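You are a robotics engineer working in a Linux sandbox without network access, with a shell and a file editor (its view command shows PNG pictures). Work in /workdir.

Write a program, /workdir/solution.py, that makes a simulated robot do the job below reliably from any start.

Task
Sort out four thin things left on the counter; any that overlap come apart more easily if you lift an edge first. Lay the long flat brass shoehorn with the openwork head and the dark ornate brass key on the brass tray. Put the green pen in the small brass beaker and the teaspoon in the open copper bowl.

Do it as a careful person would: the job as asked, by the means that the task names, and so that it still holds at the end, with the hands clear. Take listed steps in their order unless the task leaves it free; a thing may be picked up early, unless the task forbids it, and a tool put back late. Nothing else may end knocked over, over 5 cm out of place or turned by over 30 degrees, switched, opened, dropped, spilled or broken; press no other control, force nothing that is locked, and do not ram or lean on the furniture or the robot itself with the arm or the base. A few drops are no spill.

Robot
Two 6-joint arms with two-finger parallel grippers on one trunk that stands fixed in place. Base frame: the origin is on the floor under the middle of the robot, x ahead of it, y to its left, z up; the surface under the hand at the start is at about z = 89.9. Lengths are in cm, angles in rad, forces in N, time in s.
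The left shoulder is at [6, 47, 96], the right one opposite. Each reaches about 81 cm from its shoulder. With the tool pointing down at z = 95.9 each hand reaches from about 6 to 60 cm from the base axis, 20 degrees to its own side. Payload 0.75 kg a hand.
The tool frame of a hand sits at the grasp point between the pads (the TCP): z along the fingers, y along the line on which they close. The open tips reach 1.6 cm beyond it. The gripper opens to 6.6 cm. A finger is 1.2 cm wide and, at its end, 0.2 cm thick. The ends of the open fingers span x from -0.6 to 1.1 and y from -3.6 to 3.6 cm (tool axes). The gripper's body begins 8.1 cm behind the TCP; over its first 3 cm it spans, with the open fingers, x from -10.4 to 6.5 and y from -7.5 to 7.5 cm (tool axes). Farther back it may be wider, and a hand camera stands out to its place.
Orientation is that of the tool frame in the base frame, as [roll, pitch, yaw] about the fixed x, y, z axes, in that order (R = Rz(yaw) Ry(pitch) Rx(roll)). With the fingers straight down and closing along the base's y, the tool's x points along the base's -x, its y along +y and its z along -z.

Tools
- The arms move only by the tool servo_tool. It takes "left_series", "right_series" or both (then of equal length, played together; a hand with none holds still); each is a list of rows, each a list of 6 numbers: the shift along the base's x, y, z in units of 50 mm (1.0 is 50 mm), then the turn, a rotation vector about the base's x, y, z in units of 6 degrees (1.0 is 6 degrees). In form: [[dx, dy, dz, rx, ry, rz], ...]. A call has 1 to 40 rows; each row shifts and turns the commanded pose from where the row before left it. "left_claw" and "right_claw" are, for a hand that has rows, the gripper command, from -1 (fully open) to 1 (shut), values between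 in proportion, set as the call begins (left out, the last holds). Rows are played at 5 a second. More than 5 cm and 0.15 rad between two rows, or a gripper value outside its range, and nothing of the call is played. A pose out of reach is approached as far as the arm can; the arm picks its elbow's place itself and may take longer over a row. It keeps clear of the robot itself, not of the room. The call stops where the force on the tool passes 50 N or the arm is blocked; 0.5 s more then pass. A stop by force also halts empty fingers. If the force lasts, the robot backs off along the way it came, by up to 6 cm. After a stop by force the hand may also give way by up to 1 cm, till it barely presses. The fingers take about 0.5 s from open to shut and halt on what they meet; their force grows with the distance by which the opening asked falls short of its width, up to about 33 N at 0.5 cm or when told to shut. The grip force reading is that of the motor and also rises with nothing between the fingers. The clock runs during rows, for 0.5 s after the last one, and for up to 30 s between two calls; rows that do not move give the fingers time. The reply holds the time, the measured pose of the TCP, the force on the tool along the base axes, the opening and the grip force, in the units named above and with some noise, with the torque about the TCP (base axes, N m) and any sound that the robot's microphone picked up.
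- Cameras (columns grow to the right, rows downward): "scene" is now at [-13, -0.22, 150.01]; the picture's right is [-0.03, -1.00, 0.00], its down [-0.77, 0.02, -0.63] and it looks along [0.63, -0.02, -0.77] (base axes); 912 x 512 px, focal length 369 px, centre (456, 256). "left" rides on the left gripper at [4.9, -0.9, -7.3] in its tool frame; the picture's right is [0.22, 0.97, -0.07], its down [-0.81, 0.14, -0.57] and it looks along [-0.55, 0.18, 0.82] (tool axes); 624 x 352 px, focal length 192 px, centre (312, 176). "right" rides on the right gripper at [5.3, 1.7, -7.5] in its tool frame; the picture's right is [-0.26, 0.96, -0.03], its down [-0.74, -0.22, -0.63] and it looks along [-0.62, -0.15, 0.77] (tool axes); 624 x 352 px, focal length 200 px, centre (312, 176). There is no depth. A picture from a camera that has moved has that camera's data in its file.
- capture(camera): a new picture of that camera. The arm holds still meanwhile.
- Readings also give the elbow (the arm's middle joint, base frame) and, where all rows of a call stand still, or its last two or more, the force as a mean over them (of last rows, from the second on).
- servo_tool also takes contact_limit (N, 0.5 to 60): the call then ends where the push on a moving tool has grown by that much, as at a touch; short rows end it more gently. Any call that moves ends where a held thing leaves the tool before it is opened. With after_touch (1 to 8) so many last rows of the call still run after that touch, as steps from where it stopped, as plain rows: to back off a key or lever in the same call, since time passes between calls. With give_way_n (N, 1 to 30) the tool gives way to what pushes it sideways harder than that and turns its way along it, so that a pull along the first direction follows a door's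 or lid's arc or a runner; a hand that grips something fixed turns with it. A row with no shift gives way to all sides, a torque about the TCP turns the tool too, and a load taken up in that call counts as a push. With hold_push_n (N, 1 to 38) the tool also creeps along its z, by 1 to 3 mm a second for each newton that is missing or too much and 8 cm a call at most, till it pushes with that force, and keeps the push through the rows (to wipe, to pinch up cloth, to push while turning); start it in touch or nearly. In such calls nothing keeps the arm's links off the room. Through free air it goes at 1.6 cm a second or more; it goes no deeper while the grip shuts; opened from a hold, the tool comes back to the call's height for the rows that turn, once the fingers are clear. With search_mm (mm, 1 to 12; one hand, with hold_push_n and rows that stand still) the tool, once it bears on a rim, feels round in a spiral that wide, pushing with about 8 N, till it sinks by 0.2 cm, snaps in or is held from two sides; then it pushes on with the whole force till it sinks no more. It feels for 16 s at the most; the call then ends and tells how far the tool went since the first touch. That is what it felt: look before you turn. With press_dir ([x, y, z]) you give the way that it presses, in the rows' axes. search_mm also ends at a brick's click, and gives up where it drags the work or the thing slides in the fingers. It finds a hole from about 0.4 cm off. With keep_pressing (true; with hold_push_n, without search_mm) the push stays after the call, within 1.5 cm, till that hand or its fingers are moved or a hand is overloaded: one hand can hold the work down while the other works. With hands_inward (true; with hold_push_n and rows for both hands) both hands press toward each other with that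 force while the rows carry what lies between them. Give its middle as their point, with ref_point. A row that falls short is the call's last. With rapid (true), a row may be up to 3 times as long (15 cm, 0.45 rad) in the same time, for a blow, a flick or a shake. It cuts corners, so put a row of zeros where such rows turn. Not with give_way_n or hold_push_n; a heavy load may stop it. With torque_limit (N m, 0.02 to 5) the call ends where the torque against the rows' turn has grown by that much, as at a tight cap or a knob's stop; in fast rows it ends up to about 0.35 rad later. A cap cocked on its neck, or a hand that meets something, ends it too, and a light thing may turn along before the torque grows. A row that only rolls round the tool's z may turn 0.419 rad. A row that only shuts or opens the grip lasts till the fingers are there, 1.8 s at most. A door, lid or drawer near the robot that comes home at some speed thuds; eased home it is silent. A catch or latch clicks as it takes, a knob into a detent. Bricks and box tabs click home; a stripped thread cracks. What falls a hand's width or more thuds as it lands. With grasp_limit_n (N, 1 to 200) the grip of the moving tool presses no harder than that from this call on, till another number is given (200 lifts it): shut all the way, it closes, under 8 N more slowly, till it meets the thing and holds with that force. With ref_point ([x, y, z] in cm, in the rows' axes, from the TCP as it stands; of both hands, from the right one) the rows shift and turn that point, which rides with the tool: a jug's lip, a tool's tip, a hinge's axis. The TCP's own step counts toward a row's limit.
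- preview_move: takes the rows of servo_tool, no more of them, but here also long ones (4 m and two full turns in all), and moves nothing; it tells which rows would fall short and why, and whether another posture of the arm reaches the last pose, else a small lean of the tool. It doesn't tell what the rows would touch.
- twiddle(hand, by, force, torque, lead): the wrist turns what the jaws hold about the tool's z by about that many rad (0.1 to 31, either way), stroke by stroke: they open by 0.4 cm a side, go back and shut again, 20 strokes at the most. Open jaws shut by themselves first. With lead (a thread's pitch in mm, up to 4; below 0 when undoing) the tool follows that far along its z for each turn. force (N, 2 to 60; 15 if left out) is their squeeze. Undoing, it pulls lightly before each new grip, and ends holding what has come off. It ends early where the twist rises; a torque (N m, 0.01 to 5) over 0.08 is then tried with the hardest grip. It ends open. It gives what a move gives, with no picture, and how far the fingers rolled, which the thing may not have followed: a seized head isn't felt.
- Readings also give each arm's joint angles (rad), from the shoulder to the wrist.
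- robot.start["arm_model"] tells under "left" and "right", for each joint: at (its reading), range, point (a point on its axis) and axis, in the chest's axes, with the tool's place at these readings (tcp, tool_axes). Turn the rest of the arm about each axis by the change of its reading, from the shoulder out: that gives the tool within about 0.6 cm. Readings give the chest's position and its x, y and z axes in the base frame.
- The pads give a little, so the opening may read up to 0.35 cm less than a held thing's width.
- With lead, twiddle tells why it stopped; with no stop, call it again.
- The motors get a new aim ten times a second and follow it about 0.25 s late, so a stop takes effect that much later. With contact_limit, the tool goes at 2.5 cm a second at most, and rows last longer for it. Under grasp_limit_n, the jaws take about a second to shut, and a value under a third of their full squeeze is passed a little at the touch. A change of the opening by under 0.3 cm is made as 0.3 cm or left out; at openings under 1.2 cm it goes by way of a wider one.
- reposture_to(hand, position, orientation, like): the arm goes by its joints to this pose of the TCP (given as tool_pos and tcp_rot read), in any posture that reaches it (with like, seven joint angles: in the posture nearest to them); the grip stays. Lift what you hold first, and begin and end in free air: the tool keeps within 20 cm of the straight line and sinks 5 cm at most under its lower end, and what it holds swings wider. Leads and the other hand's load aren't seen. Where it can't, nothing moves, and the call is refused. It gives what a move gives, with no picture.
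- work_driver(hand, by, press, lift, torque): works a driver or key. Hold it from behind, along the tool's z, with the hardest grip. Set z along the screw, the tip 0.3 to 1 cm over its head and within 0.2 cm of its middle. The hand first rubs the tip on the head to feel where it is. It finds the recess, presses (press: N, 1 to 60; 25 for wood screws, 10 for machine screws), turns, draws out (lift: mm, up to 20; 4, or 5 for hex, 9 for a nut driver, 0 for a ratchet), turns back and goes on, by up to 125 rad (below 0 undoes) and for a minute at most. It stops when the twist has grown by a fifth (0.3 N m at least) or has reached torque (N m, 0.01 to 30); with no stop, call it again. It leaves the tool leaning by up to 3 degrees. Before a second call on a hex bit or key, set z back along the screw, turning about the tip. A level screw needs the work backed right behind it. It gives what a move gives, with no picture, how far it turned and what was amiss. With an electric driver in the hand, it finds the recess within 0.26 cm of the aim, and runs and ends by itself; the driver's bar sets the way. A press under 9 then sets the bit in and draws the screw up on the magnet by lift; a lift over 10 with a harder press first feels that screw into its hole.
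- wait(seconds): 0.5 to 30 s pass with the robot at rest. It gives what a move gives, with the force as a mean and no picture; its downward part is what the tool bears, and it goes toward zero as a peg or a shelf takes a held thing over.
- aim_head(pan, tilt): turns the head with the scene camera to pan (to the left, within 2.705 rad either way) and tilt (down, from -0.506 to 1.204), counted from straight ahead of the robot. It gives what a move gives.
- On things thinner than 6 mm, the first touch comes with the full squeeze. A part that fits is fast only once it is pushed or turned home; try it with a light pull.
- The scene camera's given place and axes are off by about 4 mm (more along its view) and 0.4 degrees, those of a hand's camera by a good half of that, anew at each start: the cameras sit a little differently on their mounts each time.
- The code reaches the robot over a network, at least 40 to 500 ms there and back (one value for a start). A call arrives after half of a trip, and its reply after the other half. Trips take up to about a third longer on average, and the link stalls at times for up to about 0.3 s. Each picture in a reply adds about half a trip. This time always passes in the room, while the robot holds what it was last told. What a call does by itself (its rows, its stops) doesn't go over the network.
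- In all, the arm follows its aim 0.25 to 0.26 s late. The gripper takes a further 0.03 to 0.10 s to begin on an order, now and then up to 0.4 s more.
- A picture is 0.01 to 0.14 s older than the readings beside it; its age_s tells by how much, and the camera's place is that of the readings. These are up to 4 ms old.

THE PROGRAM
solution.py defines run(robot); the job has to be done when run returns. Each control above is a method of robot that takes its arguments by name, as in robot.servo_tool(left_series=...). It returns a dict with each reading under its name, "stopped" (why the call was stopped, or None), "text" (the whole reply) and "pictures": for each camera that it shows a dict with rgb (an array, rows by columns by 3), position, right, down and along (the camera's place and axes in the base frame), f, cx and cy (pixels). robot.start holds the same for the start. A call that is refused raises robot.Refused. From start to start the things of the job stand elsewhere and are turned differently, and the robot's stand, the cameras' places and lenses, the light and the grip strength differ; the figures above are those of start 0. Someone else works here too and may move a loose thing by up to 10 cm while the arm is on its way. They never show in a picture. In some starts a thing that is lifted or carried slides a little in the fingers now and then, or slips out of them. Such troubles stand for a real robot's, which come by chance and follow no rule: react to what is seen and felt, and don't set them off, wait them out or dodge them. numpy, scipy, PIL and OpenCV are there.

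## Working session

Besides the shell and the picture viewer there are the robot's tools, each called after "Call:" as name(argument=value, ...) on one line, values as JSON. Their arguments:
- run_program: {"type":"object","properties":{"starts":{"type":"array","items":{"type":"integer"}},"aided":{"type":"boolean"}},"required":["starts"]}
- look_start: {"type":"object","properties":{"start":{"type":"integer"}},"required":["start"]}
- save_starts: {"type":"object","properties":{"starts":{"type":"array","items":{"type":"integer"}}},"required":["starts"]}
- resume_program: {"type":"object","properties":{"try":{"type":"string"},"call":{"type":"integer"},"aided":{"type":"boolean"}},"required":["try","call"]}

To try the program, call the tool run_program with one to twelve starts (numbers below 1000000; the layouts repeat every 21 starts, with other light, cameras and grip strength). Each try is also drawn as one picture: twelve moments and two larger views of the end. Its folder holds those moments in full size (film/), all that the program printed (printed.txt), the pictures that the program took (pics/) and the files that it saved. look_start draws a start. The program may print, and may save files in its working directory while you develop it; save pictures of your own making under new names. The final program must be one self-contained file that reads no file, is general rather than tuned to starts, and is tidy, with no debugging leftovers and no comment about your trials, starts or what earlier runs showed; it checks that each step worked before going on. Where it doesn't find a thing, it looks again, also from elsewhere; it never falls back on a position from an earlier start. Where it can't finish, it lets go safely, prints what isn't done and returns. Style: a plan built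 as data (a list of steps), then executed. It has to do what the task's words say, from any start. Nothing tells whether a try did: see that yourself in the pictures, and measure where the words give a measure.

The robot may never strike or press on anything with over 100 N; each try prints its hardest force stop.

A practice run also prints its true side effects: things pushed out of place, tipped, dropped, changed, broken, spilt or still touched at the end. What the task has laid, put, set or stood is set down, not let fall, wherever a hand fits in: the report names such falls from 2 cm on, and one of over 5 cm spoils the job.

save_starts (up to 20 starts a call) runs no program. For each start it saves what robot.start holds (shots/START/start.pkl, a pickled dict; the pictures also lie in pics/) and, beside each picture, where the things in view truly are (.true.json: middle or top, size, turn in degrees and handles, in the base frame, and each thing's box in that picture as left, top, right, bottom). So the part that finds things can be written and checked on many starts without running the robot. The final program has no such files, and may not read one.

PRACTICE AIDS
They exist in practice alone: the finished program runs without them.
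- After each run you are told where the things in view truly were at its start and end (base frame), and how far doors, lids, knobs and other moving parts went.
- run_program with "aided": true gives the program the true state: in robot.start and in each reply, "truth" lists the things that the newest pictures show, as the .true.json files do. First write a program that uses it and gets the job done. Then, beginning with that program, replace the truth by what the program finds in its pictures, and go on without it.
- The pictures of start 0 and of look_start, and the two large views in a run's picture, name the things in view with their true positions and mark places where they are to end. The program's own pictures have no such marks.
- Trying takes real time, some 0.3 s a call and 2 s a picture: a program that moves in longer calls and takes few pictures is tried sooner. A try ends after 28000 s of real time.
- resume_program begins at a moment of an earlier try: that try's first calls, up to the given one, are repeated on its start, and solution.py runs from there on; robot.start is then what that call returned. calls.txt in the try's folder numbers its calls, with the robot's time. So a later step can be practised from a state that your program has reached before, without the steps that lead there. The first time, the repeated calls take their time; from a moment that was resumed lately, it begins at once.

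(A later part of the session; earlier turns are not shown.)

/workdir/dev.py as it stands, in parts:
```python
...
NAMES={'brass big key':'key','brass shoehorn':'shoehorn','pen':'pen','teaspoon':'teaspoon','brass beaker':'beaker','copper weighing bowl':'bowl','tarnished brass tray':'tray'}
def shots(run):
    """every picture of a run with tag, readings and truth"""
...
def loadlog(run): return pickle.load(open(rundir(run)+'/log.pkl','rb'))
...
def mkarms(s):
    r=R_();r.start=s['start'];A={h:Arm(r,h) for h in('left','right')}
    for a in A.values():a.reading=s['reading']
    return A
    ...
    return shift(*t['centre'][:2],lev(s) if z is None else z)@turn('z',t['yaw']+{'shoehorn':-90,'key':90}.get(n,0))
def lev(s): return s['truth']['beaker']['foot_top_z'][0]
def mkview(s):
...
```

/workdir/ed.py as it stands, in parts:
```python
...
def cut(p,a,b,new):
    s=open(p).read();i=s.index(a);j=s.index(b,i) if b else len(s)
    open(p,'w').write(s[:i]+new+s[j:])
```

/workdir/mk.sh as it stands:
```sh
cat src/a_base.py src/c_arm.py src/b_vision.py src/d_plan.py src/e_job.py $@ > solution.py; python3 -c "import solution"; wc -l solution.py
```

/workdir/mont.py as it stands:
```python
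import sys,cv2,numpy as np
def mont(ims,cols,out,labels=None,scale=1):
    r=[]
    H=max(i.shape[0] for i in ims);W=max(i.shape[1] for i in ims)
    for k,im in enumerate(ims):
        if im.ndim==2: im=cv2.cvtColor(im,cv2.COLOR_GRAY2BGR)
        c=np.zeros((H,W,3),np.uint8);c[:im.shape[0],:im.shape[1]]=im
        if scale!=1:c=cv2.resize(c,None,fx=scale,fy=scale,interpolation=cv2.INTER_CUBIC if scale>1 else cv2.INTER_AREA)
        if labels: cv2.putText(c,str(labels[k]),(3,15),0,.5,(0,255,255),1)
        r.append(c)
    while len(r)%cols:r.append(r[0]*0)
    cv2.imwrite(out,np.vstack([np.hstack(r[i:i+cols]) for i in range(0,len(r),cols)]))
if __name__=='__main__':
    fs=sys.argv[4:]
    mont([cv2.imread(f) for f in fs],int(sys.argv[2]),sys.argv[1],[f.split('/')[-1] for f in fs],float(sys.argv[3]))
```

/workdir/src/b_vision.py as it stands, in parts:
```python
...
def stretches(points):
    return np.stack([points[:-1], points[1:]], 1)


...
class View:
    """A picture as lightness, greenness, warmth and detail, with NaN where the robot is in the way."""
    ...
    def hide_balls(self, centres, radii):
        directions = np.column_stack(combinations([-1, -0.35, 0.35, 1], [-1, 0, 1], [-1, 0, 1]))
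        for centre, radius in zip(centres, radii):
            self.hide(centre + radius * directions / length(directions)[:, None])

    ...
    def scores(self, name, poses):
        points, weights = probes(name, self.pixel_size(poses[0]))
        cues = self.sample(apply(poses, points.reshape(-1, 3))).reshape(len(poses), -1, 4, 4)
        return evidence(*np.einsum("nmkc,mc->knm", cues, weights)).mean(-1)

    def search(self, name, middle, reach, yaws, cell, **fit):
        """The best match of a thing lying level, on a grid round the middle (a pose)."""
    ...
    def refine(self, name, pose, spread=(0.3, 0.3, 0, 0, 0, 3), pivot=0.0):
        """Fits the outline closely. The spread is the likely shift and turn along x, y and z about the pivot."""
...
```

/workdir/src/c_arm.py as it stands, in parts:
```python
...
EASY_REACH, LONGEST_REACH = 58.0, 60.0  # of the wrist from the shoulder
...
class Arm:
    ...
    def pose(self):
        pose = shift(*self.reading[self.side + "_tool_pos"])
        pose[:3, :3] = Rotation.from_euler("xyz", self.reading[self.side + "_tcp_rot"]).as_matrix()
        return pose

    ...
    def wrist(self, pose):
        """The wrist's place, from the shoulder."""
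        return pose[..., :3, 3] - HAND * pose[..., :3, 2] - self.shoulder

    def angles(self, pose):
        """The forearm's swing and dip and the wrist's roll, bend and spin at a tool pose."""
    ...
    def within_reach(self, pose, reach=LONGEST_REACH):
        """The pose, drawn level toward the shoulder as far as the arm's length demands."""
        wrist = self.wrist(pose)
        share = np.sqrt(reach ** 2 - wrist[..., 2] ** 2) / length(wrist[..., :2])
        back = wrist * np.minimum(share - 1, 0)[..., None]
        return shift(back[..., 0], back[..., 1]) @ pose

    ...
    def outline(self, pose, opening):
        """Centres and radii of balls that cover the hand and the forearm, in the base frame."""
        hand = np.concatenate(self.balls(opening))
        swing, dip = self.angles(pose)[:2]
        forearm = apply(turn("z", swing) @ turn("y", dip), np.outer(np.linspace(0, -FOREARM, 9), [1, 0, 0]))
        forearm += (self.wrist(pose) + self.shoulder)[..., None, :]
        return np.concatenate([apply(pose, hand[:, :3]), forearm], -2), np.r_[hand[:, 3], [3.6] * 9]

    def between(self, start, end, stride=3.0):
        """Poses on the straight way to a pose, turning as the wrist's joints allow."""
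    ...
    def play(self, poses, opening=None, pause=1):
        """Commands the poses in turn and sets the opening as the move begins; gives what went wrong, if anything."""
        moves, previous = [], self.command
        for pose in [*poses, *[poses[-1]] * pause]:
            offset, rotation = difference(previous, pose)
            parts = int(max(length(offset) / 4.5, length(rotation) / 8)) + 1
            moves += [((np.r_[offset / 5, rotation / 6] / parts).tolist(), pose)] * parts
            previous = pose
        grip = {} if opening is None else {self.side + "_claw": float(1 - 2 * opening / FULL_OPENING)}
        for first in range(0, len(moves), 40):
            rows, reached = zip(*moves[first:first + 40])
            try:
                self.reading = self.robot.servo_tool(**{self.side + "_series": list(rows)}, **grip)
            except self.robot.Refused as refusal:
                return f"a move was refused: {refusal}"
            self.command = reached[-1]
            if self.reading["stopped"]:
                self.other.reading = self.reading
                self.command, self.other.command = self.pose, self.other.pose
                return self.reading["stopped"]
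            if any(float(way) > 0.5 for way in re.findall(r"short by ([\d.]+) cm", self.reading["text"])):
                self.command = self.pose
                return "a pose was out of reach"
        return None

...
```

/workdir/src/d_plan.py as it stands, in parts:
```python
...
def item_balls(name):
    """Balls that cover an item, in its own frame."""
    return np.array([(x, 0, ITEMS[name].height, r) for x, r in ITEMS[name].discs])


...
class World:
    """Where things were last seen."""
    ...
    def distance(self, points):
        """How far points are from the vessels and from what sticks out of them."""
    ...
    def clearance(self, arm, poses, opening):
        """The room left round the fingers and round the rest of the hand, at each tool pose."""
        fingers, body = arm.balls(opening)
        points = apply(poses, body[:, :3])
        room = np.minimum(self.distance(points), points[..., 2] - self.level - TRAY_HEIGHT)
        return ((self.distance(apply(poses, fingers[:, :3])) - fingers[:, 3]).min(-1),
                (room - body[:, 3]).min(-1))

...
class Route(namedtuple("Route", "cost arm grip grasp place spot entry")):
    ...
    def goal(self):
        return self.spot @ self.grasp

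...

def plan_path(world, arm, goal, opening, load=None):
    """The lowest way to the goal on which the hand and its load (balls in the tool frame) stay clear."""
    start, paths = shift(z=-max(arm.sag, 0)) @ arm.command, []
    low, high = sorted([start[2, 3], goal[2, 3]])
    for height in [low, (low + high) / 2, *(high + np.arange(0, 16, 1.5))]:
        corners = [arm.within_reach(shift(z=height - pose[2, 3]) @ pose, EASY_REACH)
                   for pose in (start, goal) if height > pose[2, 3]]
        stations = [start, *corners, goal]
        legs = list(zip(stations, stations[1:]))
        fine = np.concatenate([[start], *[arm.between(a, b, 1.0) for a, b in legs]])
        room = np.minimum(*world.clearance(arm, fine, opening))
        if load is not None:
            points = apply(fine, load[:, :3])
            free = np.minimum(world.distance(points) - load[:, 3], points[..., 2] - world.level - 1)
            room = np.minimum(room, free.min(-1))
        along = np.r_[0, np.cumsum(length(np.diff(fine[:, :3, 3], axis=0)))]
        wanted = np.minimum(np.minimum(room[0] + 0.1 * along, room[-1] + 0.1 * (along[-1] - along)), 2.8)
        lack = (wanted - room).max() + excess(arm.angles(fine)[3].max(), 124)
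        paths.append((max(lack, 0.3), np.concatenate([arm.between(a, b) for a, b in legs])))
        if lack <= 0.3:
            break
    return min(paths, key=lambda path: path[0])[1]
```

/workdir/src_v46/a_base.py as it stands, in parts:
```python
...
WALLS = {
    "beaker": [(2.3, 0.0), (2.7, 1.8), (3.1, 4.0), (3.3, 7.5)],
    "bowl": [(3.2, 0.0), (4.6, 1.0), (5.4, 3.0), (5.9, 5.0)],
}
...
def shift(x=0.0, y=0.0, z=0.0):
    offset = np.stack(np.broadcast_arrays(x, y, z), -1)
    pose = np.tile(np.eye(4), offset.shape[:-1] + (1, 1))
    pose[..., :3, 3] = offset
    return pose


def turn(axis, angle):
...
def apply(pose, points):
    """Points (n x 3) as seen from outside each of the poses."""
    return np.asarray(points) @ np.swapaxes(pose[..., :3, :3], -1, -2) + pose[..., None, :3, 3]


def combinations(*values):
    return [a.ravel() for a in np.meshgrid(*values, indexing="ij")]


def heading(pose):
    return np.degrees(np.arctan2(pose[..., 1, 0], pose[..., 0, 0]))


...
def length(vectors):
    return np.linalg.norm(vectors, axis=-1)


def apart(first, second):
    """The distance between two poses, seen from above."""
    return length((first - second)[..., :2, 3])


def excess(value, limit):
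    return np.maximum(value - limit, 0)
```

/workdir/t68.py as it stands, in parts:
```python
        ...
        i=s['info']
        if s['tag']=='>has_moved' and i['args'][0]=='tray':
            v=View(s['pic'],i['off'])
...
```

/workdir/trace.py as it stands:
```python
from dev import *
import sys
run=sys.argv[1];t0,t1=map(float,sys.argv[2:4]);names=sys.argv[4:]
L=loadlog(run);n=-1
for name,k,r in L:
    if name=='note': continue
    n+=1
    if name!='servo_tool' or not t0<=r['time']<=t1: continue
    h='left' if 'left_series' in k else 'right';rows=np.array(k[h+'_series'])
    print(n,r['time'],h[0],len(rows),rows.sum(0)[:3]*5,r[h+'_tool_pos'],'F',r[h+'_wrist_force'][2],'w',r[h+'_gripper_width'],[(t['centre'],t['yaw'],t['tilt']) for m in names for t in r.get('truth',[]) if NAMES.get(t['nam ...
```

```bash
cd /workdir && cp -r src src_v48; python3 t64.py 48; python3 rep.py 48.274 48.310 | cut -c1-250
```

```text
sag0 sag1 | read over goal: travel, risen | foot at lift | travel centre foot | risen centre foot | release centre foot | rows
shoehorn 8
[[ 1.9  0.5  3.8  2.6  2.2  5.3  3.9  3.8  2.6  1.  -0.2  4. ]
 [ 1.9  0.7  4.1  2.6  2.2  5.5  4.1  3.8  2.6  1.  -0.2  4.4]
 [ 2.   1.2  5.   2.7  2.2  6.4  5.3  3.9  2.8  1.1 -0.1  5. ]
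 [ 2.2  1.5  6.9  3.   2.2  7.9  7.   4.2  2.9  1.2  0.   6. ]
 [ 2.4  1.6  8.   3.1  2.2  9.1  8.2  4.5  3.1  1.3  0.1  6. ]
 [ 2.6  2.3  8.3  3.3  2.4  9.6  8.7  4.7  3.5  1.7  0.3  8.6]
 [ 2.7  2.4  8.3  3.4  2.4  9.7  8.9  4.7  3.6  1.9  0.3 10. ]]
fit sag1 on sag0 [0.15 1.12]
key 8
[[ 0.7 -0.3  3.   3.   2.4  4.7  3.9  3.9  2.7  1.  -0.3  3. ]
 [ 0.8 -0.3  3.1  3.   2.4  4.8  3.9  4.2  2.7  1.1 -0.3  4. ]
 [ 1.3 -0.2  3.6  3.   2.4  5.1  4.   4.7  2.8  1.4  0.1  6. ]
 [ 1.5 -0.1  3.9  3.   2.6  5.6  4.6  4.9  3.1  1.6  0.2  7. ]
 [ 1.6  0.1  4.3  3.1  2.7  5.9  5.1  4.9  3.3  1.8  0.4  8. ]
 [ 1.7  0.2  4.4  3.2  2.7  6.2  5.2  5.1  3.8  2.1  0.9  9.3]
 [ 1.7  0.2  4.5  3.2  2.7  6.4  5.2  5.1  4.   2.1  1.  10. ]]
fit sag1 on sag0 [ 0.39 -0.57]
== 48.274
 #4 t7  co.46 be.71 bo.60 tr.46 pe.58A.18T.04 te.70A.17T.16 ke.61 sh.66A.39T.18 ke.60A.17T.17  lev 0.50 [-1.43  0.02]
 #24 t45  co.46 be.71 bo.60 tr.46 pe.58A.58T.03 te.70A.70T.18 ke.62 sh.66A.66T.19 ke.60A.61T.16  lev 0.05 [-0.9  -0.02]
   shoehorn r>tray c2.6 g1.7 l-14 c0 s+1| 0.62 0.61 0.42 0.44 0.42 e[0.3 0.1 0.3] w0.71 off[ 0.9 -0. ] m0.36/0.5 m0.36/0.8 down dz-0.1 sag0.1 w0.71 err[-0.4  0.9  0.2] 
 #63 t104  co.46 be.71 bo.60 tr.47 pe.57A.58T.05 te.62A.64T.17 ke.61 sh.52A.44T.44 ke.61A.61T.16  lev 0.05 [-0.16  0.03]
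   key r>tray c2.4 g-0.1 l1 c1 s-1| 0.62 0.70 0.03 !!!take t120 it is not where it was seen 
 #73 t129  co.45 be.70 bo.59 tr.52 pe.58A.58T.04 te.70A.70T.12 ke.55 sh.48A.43T.45 ke.55A.57T.15  lev 0.05 [-0.03 -0.01]
   key r>tray c5.7 g-0.1 l9 c3 s-1| 0.65 0.71 0.45 0.44 0.42 e[-0.2 -0.2  0.2] w0.84 off[ 0.9 -0.5] !!!has_moved t172 the tray is no longer to be seen !!!bring t172 the tray is no longer to be seen m0.30/72.2 m0.30/72.2 down dz0.1 sag-0.7 w0.84 
 #116 t198  co.46 be.71 bo.59 tr.40 pe.57A.57T.04 te.63A.63T.17 ke.55 sh.50A.43T.41 ke.55A.56T.19  lev 0.05 [-0.1  -0.55]
   key r>tray c3.1 g0.1 l9 c-2 s-1| 0.54 0.66 0.46 0.44 0.36 e[0.4 0.  0.2] w0.84 off[ 0.9 -0.2] m0.39/1.1 m0.39/0.2 m0.32/0.3 down dz0.1 sag0.4 w0.84 err[-1.4  0.5  0.2] 
 #160 t265  co.46 be.71 bo.60 tr.50 pe.57A.58T.05 te.60A.60T.19 ke.45 sh.52A.44T.45 ke.45A.44T.42  lev 0.05 [-0.29 -0.21]
   pen l>beaker c1.8 g-2.6 l-14 c2 s-1| 0.58 0.68 0.68 0.57 0.53 e[ 0.3 -0.   0. ] w1.08 off[0.2 0.7] pen[-0.9 -0.2 -0.2] H0.55 H0.54 pen[-0.2 -0.4  0.6] m0.72/0.1 m0.64/0.0 down dz-0.1 sag0.1 w1.08 err[-0.4 -0.2  0.5] 
 #207 t340  co.46 be.62 bo.60 tr.53 peV.23 pe.12A.07T.04 te.66A.70T.21 ke.45 sh.54A.47T.46 ke.45A.48T.45  lev 0.05 [-1.13  0.81]
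   teaspoon r>bowl c11.4 g0.3 l-12 c-8 s+1| 0.70 0.72 0.60 0.62 0.60 e[ 0.  -0.1  0.3] w0.19 off[ 1.  -0.2] m0.47/0.1 m0.35/1.5 down dz-0.0 sag0.5 w0.19 err[-0.4  1.6 -1.1] bowl moved [-2.2 -2.5]
 #247 t409  co.45 be.60 bo.58 tr.49 peV.24 pe.16A.04T.04 teV.42 te.23A.27T.14 ke.46 sh.49A.43T.47 ke.46A.49T.46  lev 0.05 [-0.3  -0.17]
== 48.310
 #4 t10  co.40 be.59 bo.59 tr.73 pe.47A.06T.02 te.56A.07T.13 ke.68 sh.70A.70T.15 ke.68A.16T.15  lev -0.40 [-0.48  0.13]
 #22 t48  co.41 be.60 bo.59 tr.73 pe.47A.52T.04 te.57A.57T.16 ke.68 sh.70A.70T.16 ke.68A.68T.18  lev 0.07 [-0.9   0.23]
   shoehorn r>tray c2.0 g1.7 l-16 c-0 s+1| 0.70 0.65 0.53 0.52 0.51 e[-0.3 -0.1  0.1] w0.72 off[ 1.3 -1. ] m0.57/0.1 m0.55/0.6 down dz-0.2 sag0.2 w0.70 err[ 0.6 -0.  -0.2] 
 #62 t111  co.40 be.59 bo.59 tr.73 pe.47A.53T.02 te.56A.57T.12 ke.69 sh.43A.44T.46 ke.69A.69T.15  lev 0.07 [ 0.41 -0.82]
   key r>tray c3.1 g-0.1 l-7 c1 s-1| 0.69 0.74 0.54 0.52 0.42 e[-0.1 -0.1  0. ] w0.80 off[ 1.2 -1. ] m0.55/0.5 m0.48/0.8 down dz-0.0 sag0.4 w0.80 err[ 0.5 -0.1 -0.2] 
 #101 t173  co.40 be.59 bo.59 tr.73 pe.47A.52T.04 te.56A.56T.15 ke.49 sh.42A.45T.48 ke.49A.50T.49  lev 0.07 [ 0.08 -0.8 ]
   pen l>beaker c1.8 g-2.6 l-5 c1 s-1| 0.53 0.65 0.49 0.59 0.60 e[ 0.5 -0.2  0.1] w1.15 off[-1.6 -0.1] pen[-2.   0.3  1.2] H0.37 H0.38 pen[-1.5 -0.5  1.7] m0.64/0.1 m0.53/0.1 down dz-0.0 sag-0.5 w1.12 err[-1.5 -0.3  1.7] 
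 #150 t256  co.41 be.59 bo.59 tr.73 peV.25 pe.05A.07T.03 te.56A.57T.16 ke.43 sh.43A.44T.43 ke.43A.44T.42  lev 0.07 [-2.6   0.05] BAD beaker [-2.85 -0.11] BAD bowl [-2.59  0.11] BAD teaspoon [-2.63 -0.2 ] BAD shoehorn [-2.42  0.15] BAD key [-2.6   0.1
   teaspoon l>bowl c9.1 g0.3 l19 c-24 s+1| 0.45 0.58 !!!take t273 it lies out of reach for this grasp 
 #158 t286  co.41 be.59 bo.59 tr.73 peV.27 pe.05A.07T.05 te.56A.58T.15 ke.47 sh.41A.41T.45 ke.47A.49T.46  lev 0.07 [-2.63  0.01] BAD beaker [-2.79 -0.08] BAD bowl [-2.62  0.1 ] BAD tray [-2.15  0.61] BAD teaspoon [-2.64 -0.2 ] BAD shoehorn [-2.73 -0.
   teaspoon l>bowl c9.1 g0.3 l19 c-24 s+1| 0.43 0.62 !!!take t304 it lies out of reach for this grasp 
 #166 t317  co.41 be.59 bo.59 tr.73 peV.27 pe.05A.07T.05 te.56A.57T.14 ke.47 sh.42A.42T.47 ke.47A.48T.46  lev 0.07 [-2.65  0.02] BAD beaker [-2.78 -0.06] BAD bowl [-2.6   0.09] BAD tray [-2.15  0.61] BAD teaspoon [-2.64 -0.2 ] BAD shoehorn [-2.75 -0.
   teaspoon l>bowl c9.9 g0.6 l19 c-23 s+1| 0.46 0.64 !!!take t334 it lies out of reach for this grasp 
 #174 t347  co.41 be.59 bo.59 tr.73 peV.26 pe.05A.06T.03 te.57A.58T.13 ke.45 sh.43A.43T.45 ke.45A.48T.45  lev 0.07 [-2.63  0.05] BAD beaker [-2.65 -0.  ] BAD bowl [-2.61  0.11] BAD tray [-2.18  0.32] BAD teaspoon [-2.65 -0.19] BAD shoehorn [-2.73 -0.
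   teaspoon l>bowl c9.8 g0.6 l25 c-23 s+1| 0.49 0.65 0.01 !!!take t368 it is not where it was seen 
 #184 t381  co.41 be.59 bo.60 tr.73 peV.26 pe.08A.05T.03 te.47A.50T.12 ke.44 sh.43A.44T.46 ke.44A.48T.43  lev 0.07 [-2.6   0.04] BAD beaker [-2.67 -0.03] BAD bowl [-2.61  0.1 ] BAD tray [-2.13  0.6 ] BAD teaspoon [-2.44 -0.12] BAD shoehorn [-2.74 -0.
   teaspoon l>bowl c4.8 g-2.5 l0 c-1 s+1| 0.49 0.26 0.35 0.33 0.35 e[0.4 0.1 0.1] w0.60 off[ 1.  -0.9] m0.59/0.1 m0.34/0.5 down dz0.1 sag3.1 w0.60 err[ 0.1 -0.4  0.3] 
 #223 t456  co.40 be.59 bo.55 tr.73 peV.26 pe.06A.04T.03 teV.39 te.17A.11T.12 ke.45 sh.42A.44T.47 ke.45A.46T.44  lev 0.07 [-0.04 -0.78]
```

```bash
cd /workdir && cat > t69.py <<'EOF'
from dev import *
import sys
runs=[a+'.'+d.split('start')[1].split('/')[0] for a in sys.argv[1:] for d in sorted(glob.glob('runs/%03d_*/log.pkl'%int(a)))]
R={}
for run in runs:
    L=loadlog(run);T={};on=None
    def tp(nm):
        t=T[nm];return shift(*t['centre'][:2],0)@turn('z',t['yaw']+{'shoehorn':-90,'key':90}.get(nm,0))
    for name,k,r in L:
        if name!='note':
            if name=='start': start=r
            if 'time' in r: q=r
            if 'scene' in r['pictures']: pic=r['pictures']['scene']
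            for t in r.get('truth',[]):
                if t['name'] in NAMES:T[NAMES[t['name']]]=t
            continue
        if not T: continue
        if k=='>take': it=r['args'][0];on=dict(p=r['poses'][it],t=tp(it),off=r['off'],g=[r['route']['gx'],0,0,1])
        if k=='=find_close' and on and 'seen' not in on:
            on.update(seen=r['pose'],sc=r['score'],t1=tp(it))
            v=View(dict(pic,rgb=cv2.imdecode(pic['rgb'],1)),on['off'])
            for a in mkarms(dict(start=start,reading=q)).values():
                c,rr=a.outline(a.pose,a.opening);v.hide_balls(c,rr+1.3)
            on['still']=v.scores(it,on['p'][None])[0]
        if k=='<straddle':
            g=on['g'];e0=((on['p']-on['t'])@g)[:2];e1=((on['seen']-on['t1'])@g)[:2];eh=((r['poses'][it]-tp(it))@g)[:2];mv=length(((on['t1']-on['t'])@g)[:2]);mv2=((tp(it)-on['t1'])@g)[:2]
            R.setdefault(it,[]).append([*(e1-e0),*eh,*mv2])
            if length(e1-e0)>.7 or length(eh)>1.5 or length(mv2)>.7: print(run,it,r['route']['side'],'sc %.2f still %.2f'%(on['sc'],on['still']),'seen-survey',e1-e0,'hand',eh,'moved %.1f'%mv,mv2,'yaw %.0f'%heading(tp(it)))
for it,x in R.items(): print(it,len(x),np.mean(x,0),np.std(x,0))
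EOF
python3 t69.py 24 25 27 47 48; python3 trace.py 48.274 385 409 teaspoon bowl | cut -c1-200
```

```text
24.193 pen left sc 0.58 still 0.57 seen-survey [0.02 0.01] hand [0.69 1.4 ] moved 0.0 [0. 0.] yaw -83
24.193 teaspoon left sc 0.59 still 0.57 seen-survey [-0.   -0.07] hand [0.97 1.26] moved 0.0 [0. 0.] yaw -89
24.193 teaspoon left sc 0.69 still 0.68 seen-survey [ 0.06 -0.07] hand [0.64 1.4 ] moved 0.0 [0. 0.] yaw -91
24.194 teaspoon right sc 0.56 still 0.51 seen-survey [ 0.12 -0.8 ] hand [ 0.58 -0.88] moved 0.0 [0. 0.] yaw -86
24.195 shoehorn right sc 0.56 still 0.51 seen-survey [-0.11  0.71] hand [ 0.33 -0.14] moved 0.0 [0. 0.] yaw -96
24.198 teaspoon left sc 0.41 still 0.02 seen-survey [-0.47 -0.63] hand [-0.02  0.04] moved 0.0 [0. 0.] yaw -95
24.199 pen left sc 0.67 still 0.66 seen-survey [0.06 0.03] hand [-0.27 -0.66] moved 0.0 [-4.13 -3.87] yaw -139
25.74 shoehorn right sc 0.58 still 0.54 seen-survey [-0.19  0.93] hand [ 0.29 -0.56] moved 0.0 [0. 0.] yaw -94
25.75 shoehorn right sc 0.65 still 0.63 seen-survey [-0.23  0.67] hand [-0.05  0.55] moved 0.0 [0. 0.] yaw -100
25.76 shoehorn right sc 0.70 still 0.68 seen-survey [-0.37  0.75] hand [ 0.45 -0.16] moved 0.0 [0. 0.] yaw -99
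27.232 shoehorn right sc 0.47 still 0.32 seen-survey [0.08 0.09] hand [ 0.73 -1.35] moved 0.0 [0.07 0.11] yaw -109
27.232 key right sc 0.45 still 0.37 seen-survey [ 0.1  -0.24] hand [ 0.75 -0.71] moved 0.0 [-0.38 -1.3 ] yaw 95
27.238 shoehorn right sc 0.31 still 0.22 seen-survey [-0.09  0.3 ] hand [0.74 1.37] moved 0.0 [-0.57  0.89] yaw -105
27.239 key right sc 0.30 still -0.21 seen-survey [-1.35 -0.26] hand [0.21 0.35] moved 0.0 [0. 0.] yaw 79
27.239 key right sc 0.32 still 0.13 seen-survey [0.06 0.21] hand [0.01 0.24] moved 0.0 [ 1.24 -0.  ] yaw 88
27.240 shoehorn right sc 0.59 still 0.57 seen-survey [-0.02 -0.09] hand [ 0.09 -2.24] moved 0.0 [0.1 0.2] yaw 77
27.240 key right sc 0.30 still 0.07 seen-survey [ 2.87 -1.8 ] hand [-0.01  0.77] moved 0.0 [-0.85  0.52] yaw -70
47.278 shoehorn right sc 0.60 still 0.56 seen-survey [-0.15  0.91] hand [ 0.24 -0.48] moved 0.0 [0. 0.] yaw -96
48.220 shoehorn right sc 0.61 still 0.55 seen-survey [-0.15  0.81] hand [-0.14 -0.17] moved 0.0 [0. 0.] yaw -101
48.310 pen left sc 0.53 still 0.48 seen-survey [2.48 0.08] hand [0.2  0.01] moved 0.0 [0. 0.] yaw -1
shoehorn 54 [-0.03  0.15  0.17 -0.14 -0.01  0.03] [0.12 0.3  0.25 0.63 0.08 0.13]
key 59 [ 0.02 -0.03 -0.01 -0.17  0.01 -0.01] [0.42 0.25 0.31 0.46 0.21 0.18]
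pen 34 [-0.    0.01  0.17 -0.06 -0.12 -0.11] [0.47 0.08 0.35 0.43 0.7  0.65]
teaspoon 38 [ 0.01 -0.05  0.05 -0.01  0.    0.  ] [0.12 0.25 0.31 0.5  0.   0.  ]
232 385.1 r 6 [ 0.07  0.69 -2.02] [63.04, 1.13, 102.38] F 0.7 w 0.19 [([62.4, 3.1, 100.8], -140.0, 97), ([64.8, 2.1, 92.0], 83.0, 0)]
235 387.9 r 7 [ 0.99 -0.02 -2.5 ] [63.71, 1.39, 99.85] F 2.1 w 0.19 [([63.0, 3.3, 98.3], -139.0, 97), ([64.8, 2.1, 92.0], 83.0, 0)]
236 389.9 r 7 [ 0.32 -0.28 -2.48] [64.12, 1.16, 97.86] F 5.7 w 0.19 [([63.4, 3.1, 96.2], -139.0, 97), ([64.7, 2.0, 92.0], 83.0, 0)]
237 391.4 r 4 [-0.09 -0.05 -1.08] [64.04, 1.05, 96.28] F 3.5 w 0.19 [([63.2, 2.9, 94.8], -135.0, 98), ([63.5, 1.0, 92.0], 88.0, 0)]
240 393.8 r 4 [0. 0. 0.] [64.0, 0.9, 95.71] F -0.4 w 1.67 [([64.0, 3.3, 93.1], -126.0, 30), ([63.5, 1.0, 92.0], 88.0, 0)]
241 395.6 r 5 [-0.01 -0.    0.6 ] [64.04, 1.04, 96.25] F 2.0 w 1.67 [([64.0, 3.3, 93.1], -126.0, 30), ([63.5, 1.0, 92.0], 88.0, 0)]
242 397.0 r 4 [-0.98 -1.56  0.77] [63.05, -0.45, 95.52] F -2.0 w 2.48 [([63.2, 1.9, 93.1], -127.0, 30), ([62.6, -0.3, 92.0], 88.0, 0)]
243 398.7 r 5 [-0.05 -0.03  1.5 ] [63.06, -0.63, 95.91] F -7.6 w 2.48 [([63.2, 1.8, 93.1], -128.0, 30), ([62.6, -0.4, 92.0], 88.0, 0)]
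244 400.4 r 5 [-0.05 -0.03  1.11] [63.12, -0.68, 96.95] F -7.1 w 2.48 [([63.2, 1.8, 93.1], -128.0, 30), ([62.6, -0.4, 92.0], 88.0, 0)]
245 402.5 r 7 [-2.01 -3.16  3.42] [61.46, -3.53, 101.32] F -3.2 w 2.48 [([63.2, 1.8, 93.1], -128.0, 30), ([62.6, -0.4, 92.0], 88.0, 0)]
246 408.9 r 29 [-31.23 -43.64  12.67] [30.18, -47.43, 116.71] F -8.5 w 6.6 [([63.2, 1.8, 93.1], -128.0, 30), ([62.6, -0.4, 92.0], 88.0, 0)]
```

```bash
cd /workdir && cat > t70.py <<'EOF'
from dev import *
import sys
runs=[a+'.'+d.split('start')[1].split('/')[0] for a in sys.argv[1:] for d in sorted(glob.glob('runs/%03d_*/log.pkl'%int(a)))]
for run in runs:
    L=loadlog(run);T={};on=None
    for name,k,r in L:
        if name!='note':
            if 'time' in r: q=r
            for t in r.get('truth',[]):
                if t['name'] in NAMES:T[NAMES[t['name']]]=t
            if on and name=='servo_tool' and h+'_series' in k: on.append((r[h+'_tool_pos'][2],length(np.subtract(T[pl]['centre'],b0)[:2]),5*np.sum(k[h+'_series'],0)[2]))
            continue
        if not T: continue
        if k=='>has_moved' and r['route']['place'] in WALLS and q[r['route']['side']+'_tool_pos'][2]>(r['route']['spot']@r['route']['grasp'])[2,3]+3: pl=r['route']['place'];b0=T[pl]['centre']
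        if k=='<bring' and r['route']['place'] in WALLS:
            h=r['route']['side'];g=r['route']['spot']@r['route']['grasp'];on=[(q[h+'_tool_pos'][2],length(np.subtract(T[pl]['centre'],b0)[:2]),0)];c=r['route']['cost']
        if k=='<park' and on:
            a=np.array(on)[:6]
            if a[:,1].max()>.3 or abs(g[2,2])<.6 and pl=='bowl': print(run,pl,h[0],'c%.0f tz %.2f'%(c,g[2,2]),'dz',np.diff(a[:,0]).round(1),'cmd',a[1:,2].round(1),'moved',a[:,1].round(1))
            on=None
EOF
python3 t70.py 24 25 27 47 48
```

```text
24.189 bowl r c2 tz -0.57 dz [-0.  -0.1  0.1  0.1  0. ] cmd [0.  0.9 0.7 0.6 0.5] moved [0. 0. 0. 0. 0. 0.]
24.192 bowl r c4 tz -0.48 dz [ 0.  -0.4  0.1  0.1 -0. ] cmd [0.  0.6 1.  0.9 0.8] moved [0. 0. 0. 0. 0. 0.]
24.194 bowl r c3 tz -0.57 dz [-0.1  0.  -0.   0.   0.1] cmd [0.  0.6 0.6 0.6 0.5] moved [0. 0. 0. 0. 0. 0.]
24.197 beaker l c2 tz -0.31 dz [-0.7 -0.2 -0.1 -0.1  0.5] cmd [0.  0.6 0.8 0.9 1. ] moved [0.5 0.5 0.5 0.5 0.5 0.5]
24.198 bowl l c1 tz -0.74 dz [ 0.  -0.2 -0.1  0.   0.9] cmd [0.  1.3 0.8 0.8 0.8] moved [0.3 0.3 0.3 0.3 0.3 0.3]
25.190 bowl r c8 tz -0.39 dz [-0.  -0.5  0.  -0.   0.7] cmd [0.  0.6 1.1 1.  1.1] moved [1.2 1.2 1.2 1.2 1.2 1.2]
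25.195 bowl r c8 tz -0.39 dz [ 0.1 -0.1  0.2  0.1 -0.1] cmd [0.  1.7 0.7 0.5 0.5] moved [0. 0. 0. 0. 0. 0.]
25.74 bowl r c7 tz -0.47 dz [-0.   0.4 -1.3  1.4  4.3] cmd [0.  0.6 0.9 1.5 3.8] moved [0.  0.  0.  0.2 0.2 0.2]
25.75 bowl r c4 tz -0.48 dz [ 0.1 -0.3  0.   0.   0.2] cmd [0.  1.2 0.9 0.9 0.8] moved [0.4 0.4 0.4 0.4 0.4 0.4]
25.78 bowl r c5 tz -0.57 dz [ 0.   0.3 -0.9  1.6  4.6] cmd [0.  0.6 1.1 1.5 4.2] moved [0.  0.  0.  0.3 0.3 0.3]
25.80 bowl r c2 tz -0.57 dz [ 0.  -0.4  0.1  0.   0.9] cmd [0. 1. 1. 1. 1.] moved [0. 0. 0. 0. 0. 0.]
25.81 bowl r c2 tz -0.57 dz [-0.1  0.   0.  -0.   0.1] cmd [0.  0.7 0.6 0.6 0.6] moved [0. 0. 0. 0. 0. 0.]
25.82 bowl r c3 tz -0.57 dz [-0.   0.1  0.  -0.   0.1] cmd [0.  0.6 0.4 0.4 0.5] moved [0. 0. 0. 0. 0. 0.]
47.278 bowl r c3 tz -0.57 dz [-0.2 -0.  -0.   0.   0.1] cmd [0.  0.8 0.6 0.7 0.7] moved [0.3 0.3 0.3 0.3 0.3 0.3]
48.274 bowl r c8 tz -0.39 dz [-0.6  0.5 -0.7  0.4  1. ] cmd [0.  0.6 0.8 1.5 1.1] moved [1.7 1.7 1.7 3.3 3.3 3.3]
48.306 bowl r c4 tz -0.48 dz [ 0.  -0.2 -0.   0.1  0. ] cmd [0.  0.7 0.8 0.8 0.7] moved [0. 0. 0. 0. 0. 0.]
48.308 bowl r c5 tz -0.48 dz [-0.2 -0.  -0.   0.   0.2] cmd [0.  0.6 0.6 0.7 0.6] moved [0.1 0.1 0.1 0.1 0.1 0.1]
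48.309 bowl r c4 tz -0.57 dz [-0.  -0.1  0.   0.2  0.4] cmd [0.  0.7 0.7 0.6 0.4] moved [0. 0. 0. 0. 0. 0.]
```

```bash
cd /workdir && cat > t71.py <<'EOF'
from dev import *
import sys
runs=[a+'.'+d.split('start')[1].split('/')[0] for a in sys.argv[1:] for d in sorted(glob.glob('runs/%03d_*/log.pkl'%int(a)))]
for run in runs:
    L=loadlog(run);T={};on=None
    for name,k,r in L:
        if name!='note':
            for t in r.get('truth',[]):
                if t['name'] in NAMES:T[NAMES[t['name']]]=t
            if on and name=='servo_tool': fl=T['beaker']['foot_top_z'][0];on+=' | %d %+.1f c%.1f f%.1f d%.0f'%(len(k[h+'_series']),5*np.sum(k[h+'_series'],0)[2],T[it]['centre'][2]-fl,T[it]['foot_top_z'][0]-fl,length(np.subtract(T[it]['centre'],T['tray']['centre'])[:2]))
            continue
        if k=='>bring' and r['route']['place']=='tray': it=r['held'];h=r['route']['side'];on='%s %-8s'%(run,it)
        if k=='>has_moved' and on: print(on);on=None
        if k=='!bring': on=None
EOF
python3 t71.py 48
```

```text
48.220 shoehorn | 6 +5.3 c9.0 f8.1 d19 | 5 -0.5 c10.6 f9.8 d7 | 5 -6.0 c5.0 f3.9 d1 | 2 +0.0 c4.4 f3.2 d1
48.220 key      | 10 +1.0 c5.9 f5.2 d19 | 10 -1.4 c4.6 f3.8 d13 | 10 +0.3 c4.7 f3.9 d7 | 2 +0.0 c4.8 f4.0 d7
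48.274 shoehorn | 5 +2.6 c6.5 f5.6 d18 | 5 -0.7 c7.3 f6.0 d7 | 4 -2.5 c5.4 f3.9 d1 | 3 -0.5 c4.6 f3.1 d1
48.274 key      | 10 +0.9 c6.0 f4.4 d17 | 10 -1.3 c4.8 f3.3 d11 | 9 +0.4 c5.4 f2.4 d6 | 3 +0.0 c5.4 f2.4 d6
48.274 key      | 3 +0.5 c5.4 f4.1 d15 | 3 -1.1 c4.4 f2.8 d10 | 3 +0.5 c5.0 f2.8 d6 | 3 +0.0 c4.9 f2.7 d6
48.305 shoehorn | 6 +5.9 c9.7 f8.9 d18 | 5 -0.8 c10.2 f8.9 d6 | 5 -5.8 c4.8 f3.4 d0 | 2 -0.2 c4.5 f3.1 d0
48.305 key      | 7 +1.5 c6.4 f5.2 d14 | 7 -1.5 c4.8 f2.9 d9 | 7 +0.1 c4.8 f2.5 d6 | 2 +0.2 c5.0 f2.7 d6
48.306 shoehorn | 10 +2.2 c5.9 f3.9 d17 | 10 -0.0 c6.8 f4.7 d8 | 10 -2.4 c5.7 f4.6 d0 | 4 -1.1 c4.7 f3.6 d0
48.306 key      | 6 +0.6 c4.7 f3.9 d16 | 6 -0.5 c3.9 f3.2 d9 | 5 +0.1 c3.9 f3.1 d5 | 3 +0.0 c3.9 f3.2 d5
48.307 shoehorn | 4 +0.5 c5.3 f4.4 d14 | 4 -1.2 c4.6 f3.7 d6 | 3 -0.2 c4.2 f2.9 d0 | 2 +0.0 c4.1 f2.8 d1
48.307 key      | 8 +0.6 c5.2 f4.3 d15 | 8 -0.5 c4.6 f3.1 d9 | 7 +0.5 c5.1 f2.8 d6 | 2 +0.1 c5.1 f2.8 d6
48.308 shoehorn | 5 +2.2 c7.0 f5.9 d18 | 5 -1.7 c5.6 f4.7 d6 | 4 -1.7 c4.3 f3.1 d0 | 2 -0.3 c3.9 f2.8 d0
48.308 key      | 7 +1.4 c5.9 f5.0 d15 | 7 -1.3 c4.5 f3.1 d10 | 7 +0.2 c4.6 f3.2 d6 | 2 +0.1 c4.7 f3.3 d6
48.309 shoehorn | 6 +5.5 c9.4 f8.4 d18 | 6 -0.6 c9.7 f8.7 d3 | 5 -5.5 c4.5 f3.4 d1 | 2 -0.3 c3.9 f2.7 d1
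48.309 key      | 6 +0.6 c4.9 f3.9 d14 | 6 -0.6 c4.1 f2.8 d9 | 6 +0.8 c4.7 f3.2 d5 | 2 +0.2 c4.9 f3.5 d5
48.310 shoehorn | 6 +5.5 c8.8 f8.1 d18 | 5 -0.2 c10.8 f9.9 d6 | 5 -6.6 c4.3 f3.1 d0 | 2 -0.2 c3.8 f2.6 d1
48.310 key      | 8 +0.9 c5.8 f4.9 d14 | 8 -1.3 c4.4 f2.9 d9 | 7 +0.4 c4.6 f3.0 d6 | 2 +0.1 c4.7 f3.1 d6
```

```bash
cd /workdir && cat > e.py <<'EOF'
from ed import *
cut('src/d_plan.py','def plan_path(',None,'''def swerved(path, start, goal, swerve):
    """The path, bowed to the left by this much at its middle."""
    x, y = (goal - start)[:2, 3] / max(apart(goal, start), 10)
    aside = swerve * np.sin(np.pi * apart(path, start) / (apart(path, start) + apart(path, goal) + 1e-9))
    return shift(-y * aside, x * aside) @ path


def plan_path(world, arm, goal, opening, load=None, swerves=(0,)):
    """The lowest way to the goal on which the hand and its load (balls in the tool frame) stay clear."""
    start, paths = shift(z=-max(arm.sag, 0)) @ arm.command, []
    low, high = sorted([start[2, 3], goal[2, 3]])
    for height, swerve in zip(*combinations([low, (low + high) / 2, *(high + np.arange(0, 16, 1.5))], swerves)):
        corners = [arm.within_reach(shift(z=height - pose[2, 3]) @ pose, EASY_REACH)
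                   for pose in (start, goal) if height > pose[2, 3]]
        stations = [start, *corners, goal]
        fine, path = [swerved(np.concatenate([arm.between(*leg, stride) for leg in stretches(stations)]),
                              start, goal, swerve) for stride in (1, 3)]
        fine = np.concatenate([[start], fine])
        room = np.minimum(*world.clearance(arm, fine, opening))
        if load is not None:
            points = apply(fine, load[:, :3])
            free = np.minimum(world.distance(points) - load[:, 3], points[..., 2] - world.level - 1)
            room = np.minimum(room, free.min(-1))
        along = np.r_[0, np.cumsum(length(np.diff(fine[:, :3, 3], axis=0)))]
        wanted = np.minimum(np.minimum(room[0] + 0.1 * along, room[-1] + 0.1 * (along[-1] - along)), 2.8)
        lack = (wanted - room).max() + excess(arm.angles(fine)[3].max(), 124)
        paths.append((max(lack, 0.3), path))
        if lack <= 0.3:
            break
    return min(paths, key=lambda path: path[0])[1]
''')
EOF
python3 e.py; cat > t72.py <<'EOF'
from dev import *
import sys
runs=[a+'.'+d.split('start')[1].split('/')[0] for a in sys.argv[1:] for d in sorted(glob.glob('runs/%03d_*/log.pkl'%int(a)))]
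for run in runs:
    L=loadlog(run)
    for name,k,r in L:
        if name!='note':
            if name=='start': start=r
            if 'time' in r: q=r
            continue
        if k=='>bring' and r['route']['place']=='tray':
            ro=r['route'];it=r['held'];a=mkarms(dict(start=start,reading=q))[ro['side']];a.command=shift(z=ro['sag'])@a.pose
            w=World(r['level'],[0,0,0]);w.poses=r['poses'];load=item_balls(it);load[:,:3]=apply(np.linalg.inv(ro['grasp']),load[:,:3]);g=shift(z=3)@ro['spot']@ro['grasp']
            out=[]
            for sw in((0,),(0,-3,3,-6,6)):
                p=plan_path(w,a,g,.7,load,sw);d=(g-a.pose)[:2,3];s=np.cross(np.r_[d/length(d),0],(p-a.pose)[:,:3,3])[:,2]
                P=apply(p,load[:,:3]);out+=[p[:,2,3].max()-g[2,3],s[np.abs(s).argmax()],(w.distance(P)-load[:,3]).min(),P[...,2].min()-w.level,length(a.wrist(p)).max()]
            if out[0]>.6: print(run,it,np.round(out,1))
for s in shots('48.274'):
    i=s['info']
    if s['cam']=='scene' and s['tag']=='>has_moved' and i['args'][0]=='tray':
        v=View(s['pic'],i['off'])
        for a in mkarms(s).values():
            c,r=a.outline(a.pose,a.opening);v.hide_balls(c,r+1.3)
        kn=i['poses']['tray'];m=v.search('tray',kn,(14,14),np.arange(0,180,4),.5)
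        print(s['reading']['time'],v.scores('tray',kn[None]),v.refine('tray',kn).score,m.score,apart(m.pose,kn))
EOF
python3 t72.py 24 25 47 48
```

```text
24.189 shoehorn [ 4.5 -1.1  3.1  4.1 58.   0.  -3.   2.9  3.1 57.5]
24.190 key [ 1.5 -0.  10.8  4.  58.   1.5 -0.  10.8  4.  58. ]
24.191 shoehorn [ 4.5 -1.4  2.7  4.1 58.   0.  -5.8  3.9  3.1 57.8]
24.191 shoehorn [ 6.  -0.8  2.8  3.8 58.   0.  -5.8  2.   3.3 56.7]
24.192 shoehorn [ 4.5 -0.5  2.7  4.1 58.   0.  -6.   4.4  3.2 56.9]
24.193 shoehorn [ 3.  -1.3  3.   3.9 58.4  1.5 -3.4  2.7  3.8 58.4]
24.194 shoehorn [ 4.5 -0.5  2.9  4.4 58.   0.  -6.   3.1  2.8 57. ]
24.195 shoehorn [ 4.5 -0.4  3.3  4.1 58.   0.  -2.9  4.   3.2 56.8]
24.196 shoehorn [ 4.5 -1.8  3.5  4.4 58.2  0.  -2.9  2.9  3.5 58.2]
24.197 shoehorn [ 4.5 -0.2  3.1  4.7 58.   0.  -6.   3.6  3.5 56.7]
24.198 shoehorn [ 4.5 -0.9  2.8  4.1 58.   0.  -6.   2.7  3.2 57.4]
24.199 shoehorn [ 4.5 -0.9  2.9  4.1 58.   0.  -6.   4.5  3.5 57.2]
24.205 shoehorn [ 4.5 -0.4  2.8  4.1 58.   0.  -6.   3.7  3.1 56.8]
24.205 shoehorn [ 4.5 -0.4  2.8  4.1 58.   0.  -6.   4.2  3.2 56.7]
25.191 shoehorn [ 4.5 -0.4  2.8  4.4 58.   0.  -6.   3.9  3.3 56.8]
25.195 shoehorn [ 4.5 -1.8  3.9  4.4 58.3  0.  -3.   4.1  3.2 58.3]
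25.74 shoehorn [ 4.5 -0.8  2.9  4.4 58.   0.  -6.   3.8  3.1 57.3]
25.75 shoehorn [ 1.5 -0.4  2.5  4.  58.   0.  -3.   5.3  3.2 57.9]
25.78 shoehorn [ 4.5 -0.3  3.7  4.1 58.   0.  -3.   4.3  2.9 56.6]
25.79 shoehorn [ 4.5 -0.5  2.8  4.1 58.   0.  -6.   3.8  3.2 56.9]
25.80 shoehorn [ 3.  -0.   2.5  4.1 58.   1.5 -6.   2.6  4.  57.5]
25.81 shoehorn [ 4.5 -0.1  3.   4.4 58.   0.  -3.   3.1  3.2 56.4]
25.82 shoehorn [ 4.5 -0.3  2.8  4.7 58.   0.  -3.   3.   3.3 56.9]
47.278 shoehorn [ 4.5 -0.7  2.9  3.9 58.   0.  -6.   2.9  2.6 57.1]
47.278 key [ 1.5  0.   4.9  4.1 56.6  1.5  0.   4.9  4.1 56.6]
48.220 shoehorn [ 4.5 -0.9  2.8  4.1 58.   0.  -6.   3.7  3.4 57.2]
48.305 shoehorn [ 4.5 -1.1  2.8  4.4 58.   0.  -6.   4.1  3.  57.6]
48.306 shoehorn [ 3.  -0.   3.3  4.4 57.9  1.5 -3.   3.6  4.1 57.3]
48.309 shoehorn [ 4.5  0.   3.4  4.1 57.8  0.  -3.   4.   3.  56.1]
48.310 shoehorn [ 4.5 -1.5  2.8  4.1 58.   0.  -6.   3.4  3.1 57.9]
86.7 [0.3] 0.35479885 0.36329007 0.48953666849970384
91.7 [0.29] 0.32157835 0.35759193 0.8305349758318666
171.6 [0.11] 0.25839475 0.28199485 0.8890430407637515
239.7 [0.08] 0.31353813 0.3884264 1.0462123249863506
245.3 [0.31] 0.38634196 0.38634196 0.19928941685212462
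249.8 [0.25] 0.32167408 0.32123163 0.3290006204794855
```

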